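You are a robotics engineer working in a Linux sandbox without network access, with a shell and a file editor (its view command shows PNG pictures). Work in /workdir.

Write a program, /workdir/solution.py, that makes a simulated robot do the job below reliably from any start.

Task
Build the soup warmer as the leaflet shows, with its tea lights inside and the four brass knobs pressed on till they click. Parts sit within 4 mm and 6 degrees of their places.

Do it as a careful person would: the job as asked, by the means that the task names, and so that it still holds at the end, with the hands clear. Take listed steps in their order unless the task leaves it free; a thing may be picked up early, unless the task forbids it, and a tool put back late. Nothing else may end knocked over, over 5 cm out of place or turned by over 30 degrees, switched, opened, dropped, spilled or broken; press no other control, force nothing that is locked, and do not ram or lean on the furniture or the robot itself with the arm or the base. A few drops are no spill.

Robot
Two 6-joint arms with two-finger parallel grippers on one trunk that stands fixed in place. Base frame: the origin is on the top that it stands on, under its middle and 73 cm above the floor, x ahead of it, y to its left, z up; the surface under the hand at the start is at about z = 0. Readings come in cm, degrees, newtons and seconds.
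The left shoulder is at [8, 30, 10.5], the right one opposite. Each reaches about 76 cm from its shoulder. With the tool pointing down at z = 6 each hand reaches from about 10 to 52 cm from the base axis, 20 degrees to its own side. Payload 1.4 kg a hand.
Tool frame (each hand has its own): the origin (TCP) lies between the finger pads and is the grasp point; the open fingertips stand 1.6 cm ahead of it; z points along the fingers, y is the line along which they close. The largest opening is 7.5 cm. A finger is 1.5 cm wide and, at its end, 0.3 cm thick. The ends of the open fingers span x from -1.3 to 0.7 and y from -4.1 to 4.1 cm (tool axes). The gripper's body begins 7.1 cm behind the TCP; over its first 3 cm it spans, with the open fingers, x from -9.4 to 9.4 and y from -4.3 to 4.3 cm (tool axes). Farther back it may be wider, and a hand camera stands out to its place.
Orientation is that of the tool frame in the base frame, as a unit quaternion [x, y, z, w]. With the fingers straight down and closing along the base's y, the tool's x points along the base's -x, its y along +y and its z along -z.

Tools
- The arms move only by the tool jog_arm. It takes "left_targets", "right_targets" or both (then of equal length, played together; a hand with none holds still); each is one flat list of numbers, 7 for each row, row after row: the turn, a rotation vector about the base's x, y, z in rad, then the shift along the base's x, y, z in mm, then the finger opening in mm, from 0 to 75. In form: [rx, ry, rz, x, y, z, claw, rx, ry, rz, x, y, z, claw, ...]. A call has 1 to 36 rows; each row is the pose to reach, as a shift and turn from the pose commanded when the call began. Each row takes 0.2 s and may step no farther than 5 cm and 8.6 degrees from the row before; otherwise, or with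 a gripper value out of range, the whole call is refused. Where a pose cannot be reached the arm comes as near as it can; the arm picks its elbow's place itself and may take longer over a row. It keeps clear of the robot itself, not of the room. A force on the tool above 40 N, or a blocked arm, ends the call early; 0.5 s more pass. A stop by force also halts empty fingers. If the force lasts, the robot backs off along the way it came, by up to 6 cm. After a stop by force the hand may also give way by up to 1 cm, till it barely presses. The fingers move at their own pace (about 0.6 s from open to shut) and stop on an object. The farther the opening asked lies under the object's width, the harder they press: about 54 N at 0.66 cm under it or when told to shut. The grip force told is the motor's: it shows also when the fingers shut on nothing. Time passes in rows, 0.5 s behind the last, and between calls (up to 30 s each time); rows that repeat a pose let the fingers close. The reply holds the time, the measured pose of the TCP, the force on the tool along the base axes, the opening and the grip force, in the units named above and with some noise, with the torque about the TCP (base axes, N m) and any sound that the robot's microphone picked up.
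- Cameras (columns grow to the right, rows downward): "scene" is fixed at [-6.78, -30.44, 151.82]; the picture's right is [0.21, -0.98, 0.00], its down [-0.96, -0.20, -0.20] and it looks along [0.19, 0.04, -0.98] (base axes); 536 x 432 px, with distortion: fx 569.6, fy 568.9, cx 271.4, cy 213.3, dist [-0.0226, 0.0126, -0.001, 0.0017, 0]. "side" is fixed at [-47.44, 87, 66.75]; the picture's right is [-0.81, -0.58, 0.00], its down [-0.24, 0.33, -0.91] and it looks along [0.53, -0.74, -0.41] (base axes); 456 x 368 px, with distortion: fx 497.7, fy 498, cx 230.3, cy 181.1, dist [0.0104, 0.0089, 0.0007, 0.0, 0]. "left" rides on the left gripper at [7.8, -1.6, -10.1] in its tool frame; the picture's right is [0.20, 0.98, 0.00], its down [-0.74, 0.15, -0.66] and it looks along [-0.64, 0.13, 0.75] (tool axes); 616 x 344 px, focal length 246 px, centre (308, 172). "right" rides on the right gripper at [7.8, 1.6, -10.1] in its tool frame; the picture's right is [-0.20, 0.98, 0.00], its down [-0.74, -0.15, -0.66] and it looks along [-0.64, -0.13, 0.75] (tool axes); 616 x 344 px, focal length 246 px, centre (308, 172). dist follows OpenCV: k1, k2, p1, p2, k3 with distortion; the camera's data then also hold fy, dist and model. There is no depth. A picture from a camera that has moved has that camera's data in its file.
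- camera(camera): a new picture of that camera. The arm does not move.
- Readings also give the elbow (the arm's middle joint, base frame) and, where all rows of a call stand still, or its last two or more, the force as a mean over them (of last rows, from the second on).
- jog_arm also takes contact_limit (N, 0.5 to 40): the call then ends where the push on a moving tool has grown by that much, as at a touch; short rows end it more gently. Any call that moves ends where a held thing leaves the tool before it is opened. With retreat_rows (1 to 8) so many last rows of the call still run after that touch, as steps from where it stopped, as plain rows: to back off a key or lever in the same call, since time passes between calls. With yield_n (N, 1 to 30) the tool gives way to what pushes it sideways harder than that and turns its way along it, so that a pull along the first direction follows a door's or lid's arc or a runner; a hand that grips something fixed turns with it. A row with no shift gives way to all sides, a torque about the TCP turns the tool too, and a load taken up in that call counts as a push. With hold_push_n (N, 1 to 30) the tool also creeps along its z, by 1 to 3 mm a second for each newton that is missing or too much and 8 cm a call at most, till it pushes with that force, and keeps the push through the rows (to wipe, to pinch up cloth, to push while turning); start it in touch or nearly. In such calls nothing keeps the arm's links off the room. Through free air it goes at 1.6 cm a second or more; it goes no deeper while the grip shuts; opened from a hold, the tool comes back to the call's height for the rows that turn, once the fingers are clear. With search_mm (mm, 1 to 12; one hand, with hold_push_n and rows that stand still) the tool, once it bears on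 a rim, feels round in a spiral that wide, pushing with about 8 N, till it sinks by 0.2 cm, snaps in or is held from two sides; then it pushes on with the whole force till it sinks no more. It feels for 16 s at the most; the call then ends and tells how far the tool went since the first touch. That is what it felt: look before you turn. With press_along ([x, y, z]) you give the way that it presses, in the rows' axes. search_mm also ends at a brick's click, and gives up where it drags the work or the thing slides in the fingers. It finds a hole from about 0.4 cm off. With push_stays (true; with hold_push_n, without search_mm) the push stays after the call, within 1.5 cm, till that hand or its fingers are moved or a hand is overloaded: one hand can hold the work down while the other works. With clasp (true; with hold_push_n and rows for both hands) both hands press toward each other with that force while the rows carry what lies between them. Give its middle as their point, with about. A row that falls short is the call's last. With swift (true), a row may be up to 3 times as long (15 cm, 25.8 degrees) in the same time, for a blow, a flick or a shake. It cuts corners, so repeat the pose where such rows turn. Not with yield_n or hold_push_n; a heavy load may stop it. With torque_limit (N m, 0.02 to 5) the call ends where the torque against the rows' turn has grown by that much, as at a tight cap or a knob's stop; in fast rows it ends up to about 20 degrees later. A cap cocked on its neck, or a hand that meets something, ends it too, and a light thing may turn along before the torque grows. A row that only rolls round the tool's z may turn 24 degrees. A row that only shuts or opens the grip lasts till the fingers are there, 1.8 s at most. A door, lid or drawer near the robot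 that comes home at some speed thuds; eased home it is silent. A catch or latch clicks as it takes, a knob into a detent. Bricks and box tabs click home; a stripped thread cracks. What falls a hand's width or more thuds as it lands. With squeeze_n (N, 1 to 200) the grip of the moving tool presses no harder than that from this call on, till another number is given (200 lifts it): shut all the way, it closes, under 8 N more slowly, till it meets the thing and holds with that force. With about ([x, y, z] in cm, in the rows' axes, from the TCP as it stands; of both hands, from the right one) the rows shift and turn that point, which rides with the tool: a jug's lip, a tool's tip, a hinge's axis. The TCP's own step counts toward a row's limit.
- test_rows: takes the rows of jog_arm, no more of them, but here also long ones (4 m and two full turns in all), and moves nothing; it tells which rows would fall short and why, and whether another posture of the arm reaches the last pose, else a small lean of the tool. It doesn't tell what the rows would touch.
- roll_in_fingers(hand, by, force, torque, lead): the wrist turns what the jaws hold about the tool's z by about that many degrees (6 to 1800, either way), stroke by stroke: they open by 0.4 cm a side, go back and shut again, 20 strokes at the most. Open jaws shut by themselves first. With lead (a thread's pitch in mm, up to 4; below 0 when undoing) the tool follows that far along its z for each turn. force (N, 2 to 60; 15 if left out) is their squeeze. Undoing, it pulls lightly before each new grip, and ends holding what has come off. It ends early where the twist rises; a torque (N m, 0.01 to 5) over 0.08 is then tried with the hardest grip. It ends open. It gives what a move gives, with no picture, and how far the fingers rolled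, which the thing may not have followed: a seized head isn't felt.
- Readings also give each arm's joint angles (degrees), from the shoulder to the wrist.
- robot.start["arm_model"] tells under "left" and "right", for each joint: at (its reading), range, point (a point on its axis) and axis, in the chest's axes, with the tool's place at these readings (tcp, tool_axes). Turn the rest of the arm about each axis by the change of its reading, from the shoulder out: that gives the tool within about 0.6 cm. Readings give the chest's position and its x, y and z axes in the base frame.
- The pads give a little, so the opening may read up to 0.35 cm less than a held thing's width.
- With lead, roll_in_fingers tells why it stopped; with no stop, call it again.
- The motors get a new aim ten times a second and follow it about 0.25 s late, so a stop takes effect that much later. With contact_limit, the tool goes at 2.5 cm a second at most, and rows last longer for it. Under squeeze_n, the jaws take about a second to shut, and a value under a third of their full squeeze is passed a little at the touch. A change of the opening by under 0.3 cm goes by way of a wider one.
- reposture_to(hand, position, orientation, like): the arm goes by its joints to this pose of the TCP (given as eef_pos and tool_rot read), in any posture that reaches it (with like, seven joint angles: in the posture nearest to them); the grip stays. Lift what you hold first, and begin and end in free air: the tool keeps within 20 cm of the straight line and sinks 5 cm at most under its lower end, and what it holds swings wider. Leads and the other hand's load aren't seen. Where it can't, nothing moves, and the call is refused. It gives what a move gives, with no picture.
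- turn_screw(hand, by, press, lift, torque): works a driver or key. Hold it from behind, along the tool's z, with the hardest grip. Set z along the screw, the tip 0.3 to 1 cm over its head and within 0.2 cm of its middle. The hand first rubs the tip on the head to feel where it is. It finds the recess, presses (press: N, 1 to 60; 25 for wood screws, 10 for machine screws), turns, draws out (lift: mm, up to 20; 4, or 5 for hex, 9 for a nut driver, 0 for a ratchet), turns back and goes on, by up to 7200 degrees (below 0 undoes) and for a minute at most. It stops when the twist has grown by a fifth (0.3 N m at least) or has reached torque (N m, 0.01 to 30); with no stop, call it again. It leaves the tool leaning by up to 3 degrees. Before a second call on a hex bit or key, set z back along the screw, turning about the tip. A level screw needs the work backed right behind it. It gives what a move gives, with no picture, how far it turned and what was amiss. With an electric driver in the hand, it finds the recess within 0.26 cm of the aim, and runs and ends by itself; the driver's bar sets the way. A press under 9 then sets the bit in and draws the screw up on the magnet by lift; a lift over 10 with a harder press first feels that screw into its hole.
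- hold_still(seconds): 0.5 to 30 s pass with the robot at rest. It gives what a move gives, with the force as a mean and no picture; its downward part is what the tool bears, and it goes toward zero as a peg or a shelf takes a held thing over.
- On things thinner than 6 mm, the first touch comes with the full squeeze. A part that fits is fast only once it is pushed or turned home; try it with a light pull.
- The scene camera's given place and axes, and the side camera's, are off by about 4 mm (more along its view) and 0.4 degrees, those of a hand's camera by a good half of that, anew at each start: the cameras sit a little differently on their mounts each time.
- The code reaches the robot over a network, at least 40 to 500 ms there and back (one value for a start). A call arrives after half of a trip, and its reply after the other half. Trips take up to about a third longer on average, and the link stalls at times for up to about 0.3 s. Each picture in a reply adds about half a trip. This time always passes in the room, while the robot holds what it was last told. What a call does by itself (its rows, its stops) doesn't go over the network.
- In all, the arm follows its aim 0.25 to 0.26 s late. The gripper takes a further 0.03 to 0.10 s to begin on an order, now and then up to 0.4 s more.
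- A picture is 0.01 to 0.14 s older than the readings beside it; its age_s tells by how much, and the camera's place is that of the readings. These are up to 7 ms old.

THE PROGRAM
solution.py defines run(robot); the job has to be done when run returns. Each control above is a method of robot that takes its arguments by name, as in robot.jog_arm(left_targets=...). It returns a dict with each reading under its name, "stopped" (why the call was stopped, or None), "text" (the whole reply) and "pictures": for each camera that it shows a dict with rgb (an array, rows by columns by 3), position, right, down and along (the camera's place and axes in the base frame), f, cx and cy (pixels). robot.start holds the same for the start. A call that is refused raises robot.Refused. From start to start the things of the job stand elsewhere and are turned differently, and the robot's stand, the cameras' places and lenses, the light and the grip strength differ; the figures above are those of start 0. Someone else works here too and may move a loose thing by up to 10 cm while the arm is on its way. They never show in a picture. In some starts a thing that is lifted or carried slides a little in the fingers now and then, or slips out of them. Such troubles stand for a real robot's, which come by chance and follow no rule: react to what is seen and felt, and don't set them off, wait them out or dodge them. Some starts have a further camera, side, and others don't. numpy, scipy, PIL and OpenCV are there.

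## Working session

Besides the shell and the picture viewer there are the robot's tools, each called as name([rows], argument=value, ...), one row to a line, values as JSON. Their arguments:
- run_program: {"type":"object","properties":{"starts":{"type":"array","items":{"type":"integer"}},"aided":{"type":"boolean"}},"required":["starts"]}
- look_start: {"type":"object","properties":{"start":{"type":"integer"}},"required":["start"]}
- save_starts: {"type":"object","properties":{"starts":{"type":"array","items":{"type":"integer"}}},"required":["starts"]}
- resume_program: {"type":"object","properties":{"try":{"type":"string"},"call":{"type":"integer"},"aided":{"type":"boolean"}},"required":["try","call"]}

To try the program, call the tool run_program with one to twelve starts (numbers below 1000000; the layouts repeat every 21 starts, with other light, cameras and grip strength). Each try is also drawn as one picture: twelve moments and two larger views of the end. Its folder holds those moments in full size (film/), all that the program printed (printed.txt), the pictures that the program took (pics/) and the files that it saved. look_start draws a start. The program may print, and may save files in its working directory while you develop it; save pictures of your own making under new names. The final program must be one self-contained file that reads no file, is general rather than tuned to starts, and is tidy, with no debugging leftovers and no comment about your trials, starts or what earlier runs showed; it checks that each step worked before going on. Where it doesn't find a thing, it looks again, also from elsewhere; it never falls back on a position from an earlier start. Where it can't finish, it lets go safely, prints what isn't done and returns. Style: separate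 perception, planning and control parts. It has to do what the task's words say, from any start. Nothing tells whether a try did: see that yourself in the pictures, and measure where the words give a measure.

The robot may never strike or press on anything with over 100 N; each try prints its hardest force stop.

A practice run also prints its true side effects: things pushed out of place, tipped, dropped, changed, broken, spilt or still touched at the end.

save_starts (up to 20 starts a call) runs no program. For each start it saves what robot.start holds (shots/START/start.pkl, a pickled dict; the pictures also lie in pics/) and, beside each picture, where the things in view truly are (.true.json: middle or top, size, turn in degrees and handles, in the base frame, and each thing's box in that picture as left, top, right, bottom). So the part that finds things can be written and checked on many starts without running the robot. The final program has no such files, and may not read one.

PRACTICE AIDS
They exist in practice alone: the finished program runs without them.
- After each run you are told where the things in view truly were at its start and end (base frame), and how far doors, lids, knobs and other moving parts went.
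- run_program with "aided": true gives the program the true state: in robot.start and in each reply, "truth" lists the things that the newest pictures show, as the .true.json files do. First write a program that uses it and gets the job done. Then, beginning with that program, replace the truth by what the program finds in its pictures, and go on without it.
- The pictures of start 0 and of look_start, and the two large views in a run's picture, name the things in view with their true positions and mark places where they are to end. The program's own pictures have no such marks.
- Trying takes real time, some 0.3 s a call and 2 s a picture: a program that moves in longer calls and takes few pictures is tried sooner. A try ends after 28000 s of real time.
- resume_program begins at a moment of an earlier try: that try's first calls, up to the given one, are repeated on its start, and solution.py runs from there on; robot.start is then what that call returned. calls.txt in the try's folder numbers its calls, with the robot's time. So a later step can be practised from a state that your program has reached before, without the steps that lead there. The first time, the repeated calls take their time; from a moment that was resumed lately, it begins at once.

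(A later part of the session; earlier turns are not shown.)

```bash
cd /workdir && ls && wc -l src/* devlayer.py && cat mk.sh && cat src/10_geometry.py src/20_shapes.py src/25_parts.py
```

```text
__pycache__
dev.py
devlayer.py
devworld.py
exp
grid.py
mk.sh
mont.py
old
pics
runs
shots
show.py
solution.py
src
start0
t_cal.py
t_leaf.py
t_plan.py
t_probe.py
t_prof.py
t_round.py
t_survey.py
tab.py
v
  129 src/10_geometry.py
  129 src/20_shapes.py
  143 src/25_parts.py
  143 src/30_views.py
  188 src/40_survey.py
  195 src/50_kinematics.py
  255 src/60_planning.py
  103 src/70_control.py
  379 src/80_job.py
   89 devlayer.py
 1753 total
#!/bin/bash
cd /workdir; cat src/*.py > solution.py; [ "$1" = final ] || cat devlayer.py $1 >> solution.py; python3 -m py_compile solution.py && python3 -m pyflakes solution.py 2>/dev/null | head
"""Builds the soup warmer: cups, tea lights, tiles, grate and knobs, in the leaflet's order."""

import itertools
import math
from collections import namedtuple
from dataclasses import dataclass

import cv2
import numpy as np
from scipy.sparse.csgraph import dijkstra
from scipy.spatial.transform import Rotation

# =====================================================================================
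# GEOMETRY: poses are 4 x 4 matrices, lengths are cm, angles are radians
# =====================================================================================

DEG = math.pi / 180
UP = np.array([0.0, 0.0, 1.0])
HANDS = ("left", "right")
CORNERS = list(itertools.product((-1, 1), repeat=2))


def turn(vector):
    """Rotation matrix of a rotation vector."""
    return cv2.Rodrigues(np.asarray(vector, float))[0]


def turn_vector(rotation):
    """Rotation vector of a rotation matrix."""
    r = rotation
    axis = np.array([r[2, 1] - r[1, 2], r[0, 2] - r[2, 0], r[1, 0] - r[0, 1]]) / 2
    sine, cosine = math.sqrt(axis @ axis), (r[0, 0] + r[1, 1] + r[2, 2] - 1) / 2
    if cosine < -0.99:
        return Rotation.from_matrix(r).as_rotvec()
    return axis * (math.atan2(sine, cosine) / sine) if sine > 1e-9 else axis


def pose(place=(0, 0, 0), rotation=None, yaw=None):
    out = np.eye(4)
    out[:3, 3] = place
    if rotation is not None:
        out[:3, :3] = rotation
    if yaw is not None:
        out[:3, :3] = turn([0, 0, yaw]) @ out[:3, :3]
    return out


def inverse(frame):
    return pose(-frame[:3, :3].T @ frame[:3, 3], frame[:3, :3].T)


def carry(frame, points):
    """Points given in a frame, expressed in that frame's parent."""
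    return np.asarray(points) @ frame[:3, :3].T + frame[:3, 3]


def nudged(frame, step):
    """The frame shifted by step[:3] and turned by step[3:] about its origin, in its parent's axes."""
    return pose(frame[:3, 3] + step[:3], turn(step[3:]) @ frame[:3, :3])


def shifted(frame, shift):
    return pose(frame[:3, 3] + shift, frame[:3, :3])


def gap(start, end):
    """The step for which nudged(start, step) is end."""
    return np.r_[end[:3, 3] - start[:3, 3], turn_vector(end[:3, :3] @ start[:3, :3].T)]


def norm(vector):
    return float(np.linalg.norm(vector))


def apart(one, other):
    """Distance between two frames as seen from above."""
    return norm(one[:2, 3] - other[:2, 3])


def unit(vectors):
    vectors = np.asarray(vectors, float)
    return vectors / np.maximum(np.linalg.norm(vectors, axis=-1, keepdims=True), 1e-9)


def wrap(angle, period=2 * math.pi):
    return (angle + period / 2) % period - period / 2


def yaw_of(frame):
    return math.atan2(frame[1, 0], frame[0, 0])


def angle_between(a, b):
    return math.acos(max(-1.0, min(1.0, float(np.dot(a, b)))))


def tilt_of(frame):
    """Angle between a frame's z and the vertical."""
    return angle_between(frame[:3, 2], UP)


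def pointed(frame, axis):
    """The frame turned about its origin, by the shortest way, until its z lies along axis."""
    pivot = np.cross(frame[:3, 2], axis)
    pivot = unit(pivot) if norm(pivot) > 1e-6 else frame[:3, 0]
    return nudged(frame, np.r_[0, 0, 0, pivot * angle_between(frame[:3, 2], axis)])


def axis_turns(axis, angles):
    """A stack of rotations about the x (0), y (1) or z (2) axis."""
    a, b = (axis + 1) % 3, (axis + 2) % 3
    out = np.zeros((len(angles), 3, 3))
    out[:, axis, axis] = 1
    out[:, a, a] = out[:, b, b] = np.cos(angles)
    out[:, b, a], out[:, a, b] = np.sin(angles), -np.sin(angles)
    return out


def tool_rotation(heading, pitch):
    """Fingers down, camera looking along heading, fingertips swung that way by pitch."""
    return turn([0, 0, heading]) @ turn([0, -pitch, 0]) @ np.diag([-1.0, 1.0, -1.0])


def circle(count):
    """Unit vectors evenly spread round the z axis."""
    angles = np.arange(count) * 2 * math.pi / count
    return np.c_[np.cos(angles), np.sin(angles), np.zeros(count)]


class Shape:
    """A rigid thing made of boxes (low, high, look) and upright drums (x, y, radius, low, high, look).

    A look names the colour cue by which a solid stands out from what lies behind it.
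    Rims (x, y, radius, z, side, look) are circles drawn on a face that points up (side 1) or down.
    """

    def __init__(self, boxes=(), drums=(), rims=(), spacing=0.3):
        boxes = [(np.minimum(a, b), np.maximum(a, b), look) for a, b, look in boxes]
        self.drums, self.rims, self.spacing = list(drums), list(rims), spacing
        self.lows, self.highs = (np.array([box[i] for box in boxes], float).reshape(-1, 3) for i in (0, 1))
        self.looks = np.array([solid[-1] for solid in boxes + self.drums])
        parts = [edge for box in boxes for edge in self._box_edges(*box)]
        for x, y, radius, low, high, look in self.drums:
            parts += [self._circle(x, y, radius, z, side, look) for z, side in ((low, -1), (high, 1))]
        self.creases = [np.concatenate(column) for column in zip(*parts)]
        self.low, self.high = self.creases[0].min(0), self.creases[0].max(0)
        self.radius = np.linalg.norm(self.creases[0], axis=1).max()

    def _box_edges(self, low, high, look):
        for along, a, b in ((0, 1, 2), (1, 2, 0), (2, 0, 1)):
            count = max(2, round((high[along] - low[along]) / self.spacing))
            for side_a, side_b in CORNERS:
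                points, tangents, face_a, face_b = np.zeros((4, count, 3))
                points[:, along], tangents[:, along] = np.linspace(low[along], high[along], 2 * count + 1)[1::2], 1
                points[:, a], face_a[:, a] = (high if side_a > 0 else low)[a], side_a
                points[:, b], face_b[:, b] = (high if side_b > 0 else low)[b], side_b
                yield points, tangents, face_a, face_b, np.full(count, look, "U8")

    def _circle(self, x, y, radius, z, side, look):
        radial = circle(max(16, round(2 * math.pi * radius / self.spacing)))
        return (radial * radius + (x, y, z), np.cross(UP, radial), radial, np.tile(side * UP, (len(radial), 1)),
                np.full(len(radial), look, "U8"))

    def distance(self, points):
        """Distance of points from the surface, below zero inside."""
        least = np.full(len(points), np.inf)
        outside = [np.maximum(low - points, points - high) for low, high in zip(self.lows, self.highs)]
        for x, y, radius, low, high, _ in self.drums:
            outside.append(np.c_[np.hypot(points[:, 0] - x, points[:, 1] - y) - radius,
                                 np.maximum(low - points[:, 2], points[:, 2] - high)])
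        for beyond in outside:
            worst, beyond = beyond.max(1), np.maximum(beyond, 0)
            least = np.minimum(least, np.where(worst < 0, worst, np.sqrt(np.einsum("ij,ij->i", beyond, beyond))))
        return least

    def spans(self, eye, rays):
        """For each ray and solid, where along the ray it enters and leaves (enters > leaves on a miss)."""
        rays = np.where(np.abs(rays) < 1e-9, 1e-9, rays)
        enters, leaves = -np.inf, np.inf
        for i in range(3):
            a, b = ((ends[:, i] - eye[i]) / rays[:, i:i + 1] for ends in (self.lows, self.highs))
            enters, leaves = np.maximum(enters, np.minimum(a, b)), np.minimum(leaves, np.maximum(a, b))
        enters, leaves, flat = [enters], [leaves], (rays[:, :2] ** 2).sum(1)
        for x, y, radius, low, high, _ in self.drums:
            offset = np.array([x, y]) - eye[:2]
            middle = rays[:, :2] @ offset / flat
            square = middle ** 2 - (offset @ offset - radius ** 2) / flat
            half = np.where(square > 0, np.sqrt(np.abs(square)), -1e9)
            a, b = (low - eye[2]) / rays[:, 2], (high - eye[2]) / rays[:, 2]
            enters.append(np.maximum(middle - half, np.minimum(a, b))[:, None])
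            leaves.append(np.minimum(middle + half, np.maximum(a, b))[:, None])
        return np.hstack(enters), np.hstack(leaves)

    def hides(self, eye, points, slack=0.08):
        """Which points cannot be seen from eye because of this shape."""
        rays = points - eye
        enters, leaves = self.spans(eye, rays)
        limit = 1 - slack / np.linalg.norm(rays, axis=1, keepdims=True)
        return ((enters < leaves) & (leaves > 0) & (enters < limit)).any(1)

    def silhouette(self, eye, pixel_angle):
        points, tangents, face_a, face_b, looks = self.creases
        keep = (((eye - points) * face_a).sum(1) > 0) != (((eye - points) * face_b).sum(1) > 0)
        parts = [(points[keep], tangents[keep], (face_a + face_b)[keep], looks[keep])]
        for x, y, radius, low, high, look in self.drums:
            distance = math.hypot(eye[0] - x, eye[1] - y)
            for side in (-1, 1) if distance > 1.5 * radius else ():
                angle = math.atan2(eye[1] - y, eye[0] - x) + side * math.acos(radius / distance)
                radial = np.array([math.cos(angle), math.sin(angle), 0])
                heights = np.linspace(low, high, max(7, round((high - low) / self.spacing)))[1:-1, None]
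                parts.append((radial * radius + (x, y, 0) + heights * UP, np.tile(UP, (len(heights), 1)),
                              np.tile(radial, (len(heights), 1)), np.full(len(heights), look, "U8")))
        points, tangents, outward, looks = (np.concatenate(column) for column in zip(*parts))
        across = unit(np.cross(tangents, points - eye))
        across *= np.sign((across * outward).sum(1, keepdims=True))
        beside = points + across * 2 * pixel_angle * np.linalg.norm(points - eye, axis=1, keepdims=True)
        enters, leaves = self.spans(eye, beside - eye)
        alike = (looks[:, None] == self.looks[None]) | (enters < 0.98)
        keep = ~((enters < leaves) & (leaves > 0) & alike).any(1) & (looks != "")
        keep[keep] = ~self.hides(eye, points[keep])
        return points[keep], tangents[keep], across[keep], looks[keep]

    def outline(self, eye, pixel_angle):
        """Points on the edges seen from eye, with their tangents, outward directions and looks."""
        parts = [self.silhouette(eye, pixel_angle)]
        for x, y, radius, z, side, look in self.rims:
            if (eye[2] - z) * side > 0.2 * norm(eye - (x, y, z)):
                points, tangents, radial, _, looks = self._circle(x, y, radius, z, side, look)
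                parts.append((points, tangents, radial, looks))
        return [np.concatenate(column) for column in zip(*parts)]


class Lathe(Shape):
    """A convex thing turned about its z axis, given as rings (radius, z)."""

    def __init__(self, rings, look, rims=(), spacing=0.15):
        radii, heights = np.transpose(rings)
        super().__init__(drums=[(0, 0, radii.max(), heights.min(), heights.max(), look)],
                         rims=[(0, 0, *rim) for rim in rims], spacing=spacing)
        self.skin = np.vstack([circle(72) * radius + z * UP for radius, z in rings])

    def silhouette(self, eye, pixel_angle):
        seen = carry(inverse(pointed(pose(eye), unit(-eye))), self.skin)
        flat = seen[:, :2] / seen[:, 2:]
        hull = cv2.convexHull((flat * 1000).astype(np.float32), returnPoints=False)[:, 0]
        hull = np.r_[hull, hull[0]]
        run = np.r_[0, np.cumsum(np.linalg.norm(np.diff(flat[hull], axis=0), axis=1))]
        count = round(run[-1] * norm(eye) / self.spacing) if self.looks[0] else 0
        marks = np.arange(count) * run[-1] / max(count, 1)
        points = np.transpose([np.interp(marks, run, column) for column in self.skin[hull].T])
        tangents = unit(np.diff(self.skin[hull], axis=0))[np.searchsorted(run, marks, "right") - 1]
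        return points, tangents, unit(points), np.full(count, self.looks[0], "U8")


def block(half, centre=(0, 0, 0), look=""):
    return np.subtract(centre, half), np.add(centre, half), look


# =====================================================================================
# THE KIT AND ITS SURROUNDINGS: a part's frame lies at its middle, the base's on the table
# =====================================================================================

PIN_X, PIN_Y = 10.0, 5.5
PLATE_TOP, POST_TOP, PIN_TOP, BOARD_TOP = 1.8, 7.8, 9.6, 0.9


def base_shape(grooved):
    boxes = [((-11.43, -6.93, 0.77 if grooved else 0), (11.43, 6.93, 1.66), "dark")]
    walls = [(-.4, .86, -.4, .86), (-.86, -.4, .35, .86), (-.86, -.4, -.86, -.35), (.35, .86, -.86, -.4),
             (-.86, -.35, -.86, -.4)] if grooved else [(-.86, .86, -.86, .86)]
    for (sx, sy), (x0, x1, y0, y1) in itertools.product(CORNERS, walls):
        boxes.append(((sx * (PIN_X + x0), sy * (PIN_Y + y0), 1.66), (sx * (PIN_X + x1), sy * (PIN_Y + y1), POST_TOP), "dark"))
    return Shape(boxes, [(sx * PIN_X, sy * PIN_Y, 0.39, POST_TOP, 9.51, "brass") for sx, sy in CORNERS])


def grate_shape():
    boxes = [block((1.3, 1.3, 0.3), (sx * PIN_X, sy * PIN_Y, 0), "iron") for sx, sy in CORNERS]
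    boxes += [block((8.7, 0.6, 0.3), (0, y, 0), "iron") for y in (-PIN_Y, PIN_Y)]
    boxes += [block((0.6, 4.2, 0.3), (x, 0, 0), "iron") for x in (-PIN_X, PIN_X)]
    boxes += [block((0.55, 4.9, 0.3), (x, 0, 0), "iron") for x in (-6, -2, 2, 6)]
    return Shape(boxes, rims=[(sx * PIN_X, sy * PIN_Y, 0.5, 0.3, 1, "any") for sx, sy in CORNERS])


BASE, BASE_HULL, GRATE = base_shape(True), base_shape(False), grate_shape()
CUP = Lathe([(2.4, -0.85), (2.4, 0.85)], "", [(2.4, 0.85, 1, "glaze"), (2.05, 0.85, 1, "dark")])
LIGHT = Lathe([(1.9, -0.75), (1.9, 0.75)], "", [(1.9, 0.75, 1, "white")])
KNOB = Lathe([(1.04, -0.82), (1.08, 0.33), (0.88, 0.82)], "brass",
             [(0.45, -0.82, -1, "dark"), (1.04, -0.82, -1, "any"), (0.88, 0.82, 1, "any")], 0.12)
LONG_TILE, SHORT_TILE = (Shape([block((half, 0.25, 2.8), look="white")], spacing=0.2) for half in (9.5, 5.0))
RACK_PLACES = [(0, 5.4, 9.5), (0, 0, 9.5), (-6.8, -5.8, 5.0), (6.8, -5.8, 5.0)]
RACK = Shape([block((half, 0.25, 2.8), (x, y, 0), "white") for x, y, half in RACK_PLACES], spacing=0.6)
CLIPS = Shape([block((3.0, 0.9, 0.8), (x, y, -2.0)) for x, y, _ in RACK_PLACES], spacing=9)
BOARD = Shape([((-14, -14, 0), (14, 14, BOARD_TOP), "wood")], spacing=0.7)
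LEAFLET = Shape([((0, -21, 0), (0.1, 21, 29.7), "white")], spacing=1.0)
LEAFLET_LEAN = turn([0, 30 * DEG, 0])
TRUNK = Shape(drums=[(0, 0, 4.9, 0, 4.5, ""), (0, 0, 3.9, 4.5, 10, "")], spacing=9)
POLE, POLE_FRAME = Shape(drums=[(0, 0, 2.6, 0, 70, "")], spacing=9), pose((0, 0, 8), turn([0, -15 * DEG, 0]))
TABLE_LOW, TABLE_HIGH = np.array([-42, -64]), np.array([38, 58])   # from the middle between the boards
KEEP_OUT = Shape([((-90, -99, 0), (90, TABLE_LOW[1], 99), ""), ((-90, TABLE_HIGH[1] + 9, 0), (90, 120, 18), "")], spacing=99)
ARM_FOOT = Shape([((-3.9, -10.6, 0), (4.1, 10.6, 1.0), "")], [(0, 0, 4.0, 0, 7, "")], spacing=9)


def grips(pinches, depth, pitches):
    """Tool poses in a part's frame that put a point of it between the pads, depth ahead of the TCP."""
    return np.array([pose(pinch, tool_rotation(0, pitch * DEG)) @ pose((-0.2, 0, -depth))
                     for pinch in pinches for pitch in pitches])


@dataclass(eq=False)
class Kind:
    """A sort of part: where it belongs on the base, and how it is held and put there."""

    name: str
    shape: Shape
    seats: list
    grips: np.ndarray
    width: float      # between the pads
    opening: float    # of the fingers as they come down round it
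    squeeze: float    # newtons
    entry: float      # height over its seat at which it first meets what receives it
    drop: float = 0   # height over its seat at which it is let go

    @property
    def round(self):
        return isinstance(self.shape, Lathe)

    @property
    def spins(self):
        """The turns about its upright axis that leave it looking the same."""
        count = 24 if self.round else 2
        return np.array([pose(yaw=2 * math.pi * i / count) for i in range(count)])


PITCHES = range(-25, 46, 5)
CUPS = Kind("cup", CUP, [pose((x, 0, PLATE_TOP + 0.85)) for x in (0, -6, 6)],
            grips([(0, 0, 0.45)], 1.0, PITCHES), 4.8, 6.8, 30, 0.45)
LIGHTS = Kind("tea light", LIGHT, [pose((x, 0, PLATE_TOP + 1.15)) for x in (0, -6, 6)],
              grips([(0, 0, 0.5)], 1.1, PITCHES), 3.8, 5.8, 25, 1.3, 0.8)
LONG_TILES = Kind("long tile", LONG_TILE, [pose((0, y, PLATE_TOP + 2.8)) for y in (-PIN_Y, PIN_Y)],
                  grips([(-3.8, 0, 1.5), (-5.2, 0, 1.5)], 0.5, PITCHES), 0.5, 2.2, 200, POST_TOP - PLATE_TOP)
SHORT_TILES = Kind("short tile", SHORT_TILE, [pose((x, 0, PLATE_TOP + 2.8), yaw=90 * DEG) for x in (-PIN_X, PIN_X)],
                   grips([(0, 0, 1.5), (-1.5, 0, 1.5)], 0.5, PITCHES), 0.5, 2.2, 200, POST_TOP - PLATE_TOP)
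GRATES = Kind("grate", GRATE, [pose((0, 0, POST_TOP + 0.3))],
              pose(yaw=90 * DEG) @ grips([(0, 0, 0)], 0.7, PITCHES), 5.1, 6.8, 200, PIN_TOP - POST_TOP)
KNOBS = Kind("knob", KNOB, [pose((sx * PIN_X, sy * PIN_Y, POST_TOP + 1.55)) for sx, sy in CORNERS],
             grips([(0, 0, 0.25), (0, 0, 0.55)], 0.95, range(-35, 56, 5)), 2.16, 3.8, 200, 1.1)
TURNING_GRIPS = grips([(0, 0, 0.2), (0, 0, -0.2)], 1.1, range(-180, 180, 5))
BUILD_ORDER = [CUPS, LIGHTS, LONG_TILES, SHORT_TILES, GRATES, KNOBS]


@dataclass(eq=False)
class Thing:
    """A part as last seen."""

    kind: Kind
    frame: np.ndarray
    examined: str = ""   # the hand whose camera has fitted its pose from close by
    lift: float = 0      # how much higher than its frame it seemed to that hand


class World:
    """What is known to be on the table. Solids are pairs (shape, frame)."""

    def __init__(self, feet):
        self.base, self.middle, self.boards, self.loose, self.seated = None, None, [], [], {}
        self.fixtures = [(TRUNK, pose()), (POLE, POLE_FRAME)] + [(ARM_FOOT, pose(foot)) for foot in feet]

    def seat(self, kind, index):
        """Where a part belongs; a tea light follows its cup."""
        seat = kind.seats[index].copy()
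        if kind is LIGHTS:
            seat[:2, 3] = self.seated[CUPS, index][:2, 3]
        return self.base @ seat

    def empty_seats(self, kind):
        return [index for index in range(len(kind.seats)) if (kind, index) not in self.seated]

    def built(self):
        return [(kind.shape, self.base @ frame) for (kind, _), frame in self.seated.items()]

    def parts(self, without=None):
        return self.built() + [(thing.kind.shape, thing.frame) for thing in self.loose if thing is not without]

    def hiders(self, without=None):
        return self.fixtures + self.parts(without) + ([] if self.base is None else [(BASE_HULL, self.base)])

    def solids(self, without=None):
        return self.hiders(without) + [(BOARD, frame) for frame in self.boards] + [(KEEP_OUT, pose(self.middle))]

    def on_table(self, points, border):
        local = (points - self.middle)[..., :2]
        return ((local > TABLE_LOW + border) & (local < TABLE_HIGH - border)).all(-1)

    def ground(self, points):
        """Height of the table, a board or the base's plate under points."""
        heights = np.zeros(np.shape(points)[:-1])
        for shape, frame, top in [(BOARD, frame, BOARD_TOP) for frame in self.boards] + [(BASE, self.base, PLATE_TOP)]:
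            heights[(abs(carry(inverse(frame), points)[..., :2]) < shape.high[:2]).all(-1)] = top
        return heights
```

```bash
cd /workdir && cat src/30_views.py
```

```text
# =====================================================================================
# PERCEPTION: pictures, and shapes fitted to the edges in them
# =====================================================================================

CUES = {
    "dark": lambda r, g, b: -np.log(np.maximum(np.maximum(r, g), b) + 15) / 2,
    "bright": lambda r, g, b: np.log(np.minimum(np.minimum(r, g), b) + 15),
    "grey": lambda r, g, b: 4 * (b - r) / (r + g + b + 30),
    "wax": lambda r, g, b: CUES["grey"](r, g, b) + np.minimum(np.log((g + 15) / np.percentile(g, 85)) + 0.7, 0),
    "wood": lambda r, g, b: 2 * (r - b) / (r + g + b + 30),
    "brass": lambda r, g, b: 3 * (g - b) / (r + g + b + 30),
    "red": lambda r, g, b: 2 * (r - g) / (r + g + b + 30),
}
LOOKS = {"white": ("bright", "grey"), "iron": ("grey", "bright", "dark"), "any": ("dark", "bright"),
         "glaze": ("red", "dark", "bright")}

Fit = namedtuple("Fit", "frame support count doubt information")


def sample(image, pixels):
    pixels = pixels.astype(np.float32)
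    return cv2.remap(image, pixels[..., 0], pixels[..., 1], cv2.INTER_CUBIC, borderMode=cv2.BORDER_REPLICATE)


def camera_pose(picture):
    axes = np.transpose([picture["right"], picture["down"], picture["along"]])
    return pose(picture["position"], Rotation.from_matrix(axes).as_matrix())


class View:
    """A picture, the pose it was taken from, and a mask of the pixels that the robot covers."""

    def __init__(self, picture):
        self.colours = cv2.GaussianBlur(picture["rgb"].astype(np.float32), (0, 0), 0.6)
        self.frame = camera_pose(picture)
        self.focal = np.array([picture["f"], picture.get("fy", picture["f"])])
        self.centre = np.array([picture["cx"], picture["cy"]])
        self.distortion = picture.get("dist")
        self.covered = np.zeros(self.colours.shape[:2], np.uint8)
        self.cues = {}

    @property
    def eye(self):
        return self.frame[:3, 3]

    def cue(self, name):
        if name not in self.cues:
            self.cues[name] = CUES[name](*cv2.split(self.colours))
        return self.cues[name]

    def project(self, points):
        """Pixels of points; those behind the camera land far outside the picture."""
        local = (points - self.eye) @ self.frame[:3, :3]
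        flat = np.where(local[..., 2:] > 1, local[..., :2] / np.maximum(local[..., 2:], 1), 9.0)
        if self.distortion is not None:
            k1, k2, p1, p2, k3 = self.distortion
            x, y = flat[..., 0], flat[..., 1]
            r = np.minimum(x * x + y * y, 1.0)
            flat = flat * (1 + r * (k1 + r * (k2 + r * k3)))[..., None] + np.stack(
                [2 * p1 * x * y + p2 * (r + 2 * x * x), p1 * (r + 2 * y * y) + 2 * p2 * x * y], -1)
        return flat * self.focal + self.centre

    def cover(self, points, border):
        """Mask the convex hull of some points."""
        hull = cv2.convexHull(np.round(self.project(points)).astype(np.int32))
        cv2.fillConvexPoly(self.covered, hull, 1)
        cv2.polylines(self.covered, [hull], True, 1, 2 * border)

    def cover_balls(self, centres, radii):
        depths = (centres - self.eye) @ self.frame[:3, 2]
        for pixel, radius, depth in zip(np.round(self.project(centres)).astype(int).tolist(), radii, depths):
            if depth > 1.5 * radius:
                cv2.circle(self.covered, pixel, round(radius * self.focal[0] / depth), 1, -1)

    def sees(self, points, hiders=()):
        """Which points are in the picture, and behind neither the robot nor a hider (shape, frame)."""
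        pixels = np.round(self.project(points)).astype(int)
        seen = ((pixels > 3) & (pixels < np.array(self.covered.shape[::-1]) - 4)).all(1)
        seen[seen] = self.covered[pixels[seen, 1], pixels[seen, 0]] == 0
        for shape, frame in hiders:
            rays, middle = unit(points - self.eye), frame[:3, 3] - self.eye
            near = seen & (middle @ middle - (rays @ middle) ** 2 < shape.radius ** 2)
            if near.any():
                seen[near] = ~shape.hides(carry(inverse(frame), self.eye), carry(inverse(frame), points[near]))
        return seen

    def edges(self, shape, frame, reach, hiders):
        """Seeks the shape's edges within reach pixels of where the frame puts them.

        Gives for each edge point its pixels of travel per step of the frame, how far off
        the edge was found, and whether it was found at all.
        """
        points, tangents, outward, looks = shape.outline(carry(inverse(frame), self.eye), 1 / self.focal[0])
        points = carry(frame, points)
        keep = self.sees(points, hiders)
        if not keep.any():
            return np.zeros((0, 6)), np.zeros(0), np.zeros(0, bool)
        points, looks, pixels = points[keep], looks[keep], self.project(points[keep])
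        travel = (self.project(points[:, None] + np.eye(3) * 1e-3) - pixels[:, None]) * 1e3
        along, out = (np.einsum("ni,nij->nj", way[keep] @ frame[:3, :3].T, travel) for way in (tangents, outward))
        normals = unit(along[:, ::-1] * (-1, 1))
        normals *= np.sign((normals * out).sum(1, keepdims=True))
        steps = np.arange(-reach - 2, reach + 2.1, 0.5)
        lines = pixels[:, None] + steps[:, None] * normals[:, None]
        colours = sample(self.colours, lines)
        sharpness = np.linalg.norm(colours[:, 5:-3] - colours[:, 3:-5], axis=2)
        contrast = np.zeros_like(sharpness)
        for look in set(looks):
            chosen = looks == look
            values = [sample(self.cue(name), lines[chosen]) for name in LOOKS.get(look, [look])]
            contrast[chosen] = np.max([value[:, 1:-7] - value[:, 7:-1] for value in values], axis=0)
        before, here, after = sharpness[:, :-2], sharpness[:, 1:-1], sharpness[:, 2:]
        merit = np.clip(contrast[:, 1:-1] / 0.25, 0, 1) * np.sqrt(here) * (here >= before) * (here >= after)
        merit *= 1 - 0.4 * (steps[5:-5] / reach) ** 2
        best = np.arange(len(merit)), merit.argmax(1)
        bend = before[best] - 2 * here[best] + after[best] - 1e-6
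        offsets = steps[5:-5][best[1]] + 0.5 * np.clip((before[best] - after[best]) / (2 * bend), -0.5, 0.5)
        pull = np.einsum("nij,nj->ni", travel, normals)
        found = (contrast[:, 1:-1][best] > 0.1) & (merit[best] > 1)
        return np.c_[pull, np.cross(points - frame[:3, 3], pull)], offsets, found


def fit(shape, guess, views, spread, reach, hiders=(), axes=None):
    """The shape's pose that best suits the views.

    Spread says how far off the guess may be along and about its own or the given axes (cm and degrees).
    """
    axes = (guess if axes is None else axes)[:3, :3]
    prior = np.kron(np.eye(2), axes.T) / (np.array(spread) * (1, 1, 1, DEG, DEG, DEG))[:, None]
    frame = guess
    for reach in [r for r in (30, 20, 12, 8, 5, 3, 2, 2) if r <= reach]:
        slopes, offsets, found = map(np.concatenate, zip(*(view.edges(shape, frame, reach, hiders) for view in views)))
        drift, step = prior @ gap(guess, frame), np.zeros(6)
        for scale in np.geomspace(reach, max(0.4, reach / 5), 6):
            weighted = slopes.T * found / (1 + ((offsets - slopes @ step) / scale) ** 2)
            information = weighted @ slopes
            step = np.linalg.solve(information + prior.T @ prior, weighted @ offsets - prior.T @ drift)
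        frame = nudged(frame, step)
    support = np.sum(found / (1 + ((offsets - slopes @ step) / 0.7) ** 4)) / max(len(found), 1)
    doubt = math.sqrt(np.trace(np.linalg.inv(information + prior.T @ prior)[:3, :3]))
    return Fit(frame, support, len(found), doubt, information)
```

```bash
cd /workdir && cat src/40_survey.py
```

```text
# =====================================================================================
# PERCEPTION: finding things on a map of the table that is laid out from the pictures
# =====================================================================================

CELL = 0.3
MAP = np.stack(np.meshgrid(np.arange(-6, 66, CELL), np.arange(-80, 80, CELL), [0.0], indexing="ij"), -1)[:, :, 0]

# For each round kind: its cues, the radius of its core, the band round it, and the least contrast that counts.
SPOT_SIGNS = {CUPS: (("red",), 2.0, (3.0, 3.6), 0.17), LIGHTS: (("wax",), 1.3, (2.5, 3.1), 0.07),
              KNOBS: (("brass",), 0.7, (1.6, 2.1), 0.16)}


def lay_flat(view, cues, heights, hiders=()):
    """A map of the cues as if all things lay at these heights, and where on it the view can tell."""
    points = MAP + UP * np.asarray(heights)[..., None]
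    steep = np.linalg.norm((points - view.eye)[..., :2], axis=-1) < 1.3 * (view.eye[2] - points[..., 2])
    seen = np.zeros(MAP.shape[:2], np.float32)
    seen[steep] = view.sees(points[steep], hiders)
    return sample(sum(view.cue(name) for name in cues), view.project(points)), seen


def mean_under(values, seen, stencil, share):
    """The mean of the seen values under a stencil at each cell; not-a-number where too few are seen."""
    stencil = stencil.astype(np.float32) / stencil.sum()
    total, weight = (cv2.filter2D(layer, -1, stencil, borderType=cv2.BORDER_CONSTANT) for layer in (values * seen, seen))
    return total / np.where(weight > share, weight, np.nan)


def stencil_points(radius):
    steps = np.arange(-math.ceil(radius / CELL), math.ceil(radius / CELL) + 1) * CELL
    return np.stack(np.meshgrid(steps, steps, [0.0], indexing="ij"), -1)[:, :, 0]


def peaks(scores, least, spacing):
    """The cells at which the scores peak, the highest first."""
    scores, found = np.nan_to_num(scores, nan=-9), []
    while len(found) < 8 and scores.max() > least:
        found.append(np.unravel_index(scores.argmax(), scores.shape))
        scores[np.linalg.norm(MAP - MAP[found[-1]], axis=-1) < spacing] = -9
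    return found


def seek(views, shape, height, cues, yaws, band, hiders=(), spacing=15):
    """Places where the shape's cross-section stands out from a band round it: (contrast, frame), best first."""
    layers = [lay_flat(view, cues, height, hiders) for view in views]
    seen = sum(layer[1] for layer in layers)
    values, seen = sum(layer[0] * layer[1] for layer in layers) / np.maximum(seen, 1), np.minimum(seen, 1)
    points = stencil_points(shape.radius + band[1])
    level = np.clip(0, shape.low[2] + 0.1, shape.high[2] - 0.1)
    scores = []
    for yaw in yaws:
        distances = shape.distance(carry(pose(UP * level, yaw=-yaw), points.reshape(-1, 3))).reshape(points.shape[:2])
        inside, round_it = distances < CELL / 2, (distances > band[0]) & (distances < band[1])
        scores.append(np.nan_to_num(mean_under(values, seen, inside, 0.6) - mean_under(values, seen, round_it, 0.5), nan=-9))
    best, turns = np.max(scores, 0), np.argmax(scores, 0)
    return [(best[cell], pose(MAP[cell] + UP * (height - level), yaw=yaws[turns[cell]])) for cell in peaks(best, 0.05, spacing)]


def spot_scores(view, kind, world):
    """How much each cell looks like the middle of a round part; not-a-number where the view cannot tell."""
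    cues, core, (inner, outer), _ = SPOT_SIGNS[kind]
    hiders = world.fixtures + world.built() + [(BASE_HULL, world.base)]
    hiders += [(thing.kind.shape, thing.frame) for thing in world.loose if not thing.kind.round]
    values, seen = lay_flat(view, cues, world.ground(MAP) + (1.0 if kind is KNOBS else 1.55), hiders)
    seen *= world.on_table(MAP, 0.5)
    points = stencil_points(outer)
    radii, sectors = np.linalg.norm(points, axis=-1), np.arctan2(points[..., 1], points[..., 0]) // (45 * DEG) % 8
    middle = np.min([mean_under(values, seen, (radii < core) & (sectors // 2 == i), 0.4) for i in range(4)], 0)
    band = [mean_under(values, seen, (radii > inner) & (radii < outer) & (sectors == i), 0.4) for i in range(8)]
    contrasts = np.sort(middle - np.array(band), axis=0)
    return np.where(np.isnan(contrasts[4]) | ~world.on_table(MAP, 2), np.nan, contrasts[1])


class Chart:
    """Keeps the world's list of round parts up to date with every picture of the table."""

    def __init__(self, world):
        self.world, self.rejected = world, []
        self.scores = {kind: np.full(MAP.shape[:2], np.nan) for kind in SPOT_SIGNS}

    def add(self, view, trust):
        """Blends a view in; trust is its share against what was seen before."""
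        for kind, old in self.scores.items():
            new = spot_scores(view, kind, self.world)
            self.scores[kind] = np.where(np.isnan(old), new, np.where(np.isnan(new), old, old + trust * (new - old)))
        self.list_spots()

    def forget(self, thing):
        """Notes that a part is not at its place any more."""
        self.world.loose = [other for other in self.world.loose if other is not thing]
        if thing.kind.round:
            self.scores[thing.kind][np.linalg.norm((MAP - thing.frame[:3, 3])[..., :2], axis=-1) < 1.8] = 0
            self.list_spots()

    def reject(self, thing):
        """Notes that a spot turned out to hold no such part; the second time it is given up."""
        self.rejected.append(thing)
        self.forget(thing)

    def unseen(self, kind, place):
        """The share of the table round a place that no picture has shown."""
        near = (np.linalg.norm(MAP - place, axis=-1) < 12) & self.world.on_table(MAP, 2)
        return np.isnan(self.scores[kind][near]).mean()

    def list_spots(self):
        world = self.world
        world.loose = [thing for thing in world.loose if thing.examined or not thing.kind.round]
        for kind, scores in self.scores.items():
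            for cell in peaks(scores, SPOT_SIGNS[kind][3], 2.5):
                frame = resting(kind, MAP[cell], np.eye(3), world)
                taken = any(isinstance(shape, Lathe) and apart(frame, other) < shape.high[0] + 0.7 for shape, other in world.parts())
                if not taken and sum(thing.kind is kind and apart(frame, thing.frame) < 2.5 for thing in self.rejected) < 2:
                    world.loose.append(Thing(kind, frame))


def resting(kind, place, attitude, world):
    """The pose of a round part that rests at a place on the table in some attitude."""
    height = world.ground(np.array([place]))[0] - (kind.shape.skin @ attitude[2]).min()
    return pose((place[0], place[1], height), attitude)


def fit_round(thing, views, world):
    """Fits a round part near where it was spotted, trying every way in which it can stand, lean or lie."""
    hiders, fits = world.hiders(thing), []
    leans = [(0, 1, 0.04), (22, 6, 0)] + [(180, 1, 0.02), (90, 8, 0), (158, 4, -0.02)] * (thing.kind is KNOBS)
    for lean, count, favour in leans:
        for way in circle(count):
            guess = resting(thing.kind, thing.frame[:3, 3], turn(way * lean * DEG), world)
            slack = 0.01 if count == 1 else 12
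            found = fit(thing.kind.shape, guess, views, (0.7, 0.7, 0.5, slack, slack, 0.01), 20, hiders)
            fits.append((found.support + favour, found))
    return max(fits, key=lambda pair: pair[0])[1]


def levelled(frame, height):
    return pose((*frame[:2, 3], height), yaw=yaw_of(frame))


def find_base(views):
    """The base's place on the table as the views show it, or None."""
    found = seek(views, BASE_HULL, 1.3, ("dark",), np.arange(0, 180, 6) * DEG, (0.6, 2))
    if not found or found[0][0] < 0.3:
        return None
    return levelled(fit(BASE, found[0][1], views, (1, 1, 0.01, 0.01, 0.01, 4), 3).frame, 0)


def find_stock(views, world):
    """Enters the grate, the rack of tiles, the boards under them and the leaflet; tells whether all were found."""
    grates = seek(views, GRATE, 2.4, ("grey",), np.arange(0, 180, 3) * DEG, (0.5, 1.4))
    racks = seek(views, RACK, 3.7, ("grey",), np.arange(-120, -59, 3) * DEG, (1.7, 2.5))
    if not grates or not racks or min(grates[0][0], racks[0][0]) < 0.15:
        return False
    grate, rack = (fit(shape, found[0][1], views, (0.5, 0.5, 0.01, 0.01, 0.01, 2), 3).frame
                   for shape, found in ((GRATE, grates), (RACK, racks)))
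    world.loose.append(Thing(GRATES, grate))
    world.loose += [Thing(LONG_TILES if half > 7 else SHORT_TILES, rack @ pose((x, y, 0))) for x, y, half in RACK_PLACES]
    world.boards = [fit(BOARD, pose((frame[0, 3] - 6, frame[1, 3], 0)), views, (0.5, 0.5, 0.01, 0.01, 0.01, 1), 3).frame
                    for frame in (grate, rack)]
    world.middle = (world.boards[0][:3, 3] + world.boards[1][:3, 3]) / 2
    world.fixtures += [(CLIPS, rack), (LEAFLET, pose(world.middle + (15.5, 0, 0), LEAFLET_LEAN))]
    return True


def refit_board(board, views, world):
    found = fit(BOARD, board, views, (0.3, 0.3, 0.05, 0.01, 0.01, 0.3), 12, world.hiders())
    return levelled(found.frame, 0) if found.support > 0.5 and found.count > 25 else board


def refit_base(view, world, part):
    """The base's pose as one close view shows it past a part (shape, frame); the world follows."""
    found = fit(BASE, world.base, [view], (0.3, 0.3, 0.2, 0.3, 0.3, 0.6), 8, world.parts() + [part])
    world.base = levelled(found.frame, 0)
    return found.frame


def fit_held(shape, held, view, tool, world):
    """A held part's pose in the tool's frame, allowing that it may have slid or swung between the pads."""
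    hiders = [(BASE, world.base)]
    found = fit(shape, tool @ held, [view], (0.12, 0.12, 0.12, 1, 2, 1), 5, hiders, tool)
    slid = fit(shape, tool @ held, [view], (0.6, 0.12, 0.6, 1, 8, 1), 20, hiders, tool)
    return inverse(tool) @ (slid if slid.support > found.support + 0.1 else found).frame


def highest_foot(kind, frame):
    """How high the higher end of a part is over its seat, given its pose in the seat's frame."""
    return carry(frame, [kind.shape.high * (x, y, 0) for x, y in CORNERS])[:, 2].max() if not kind.round else frame[2, 3]
```

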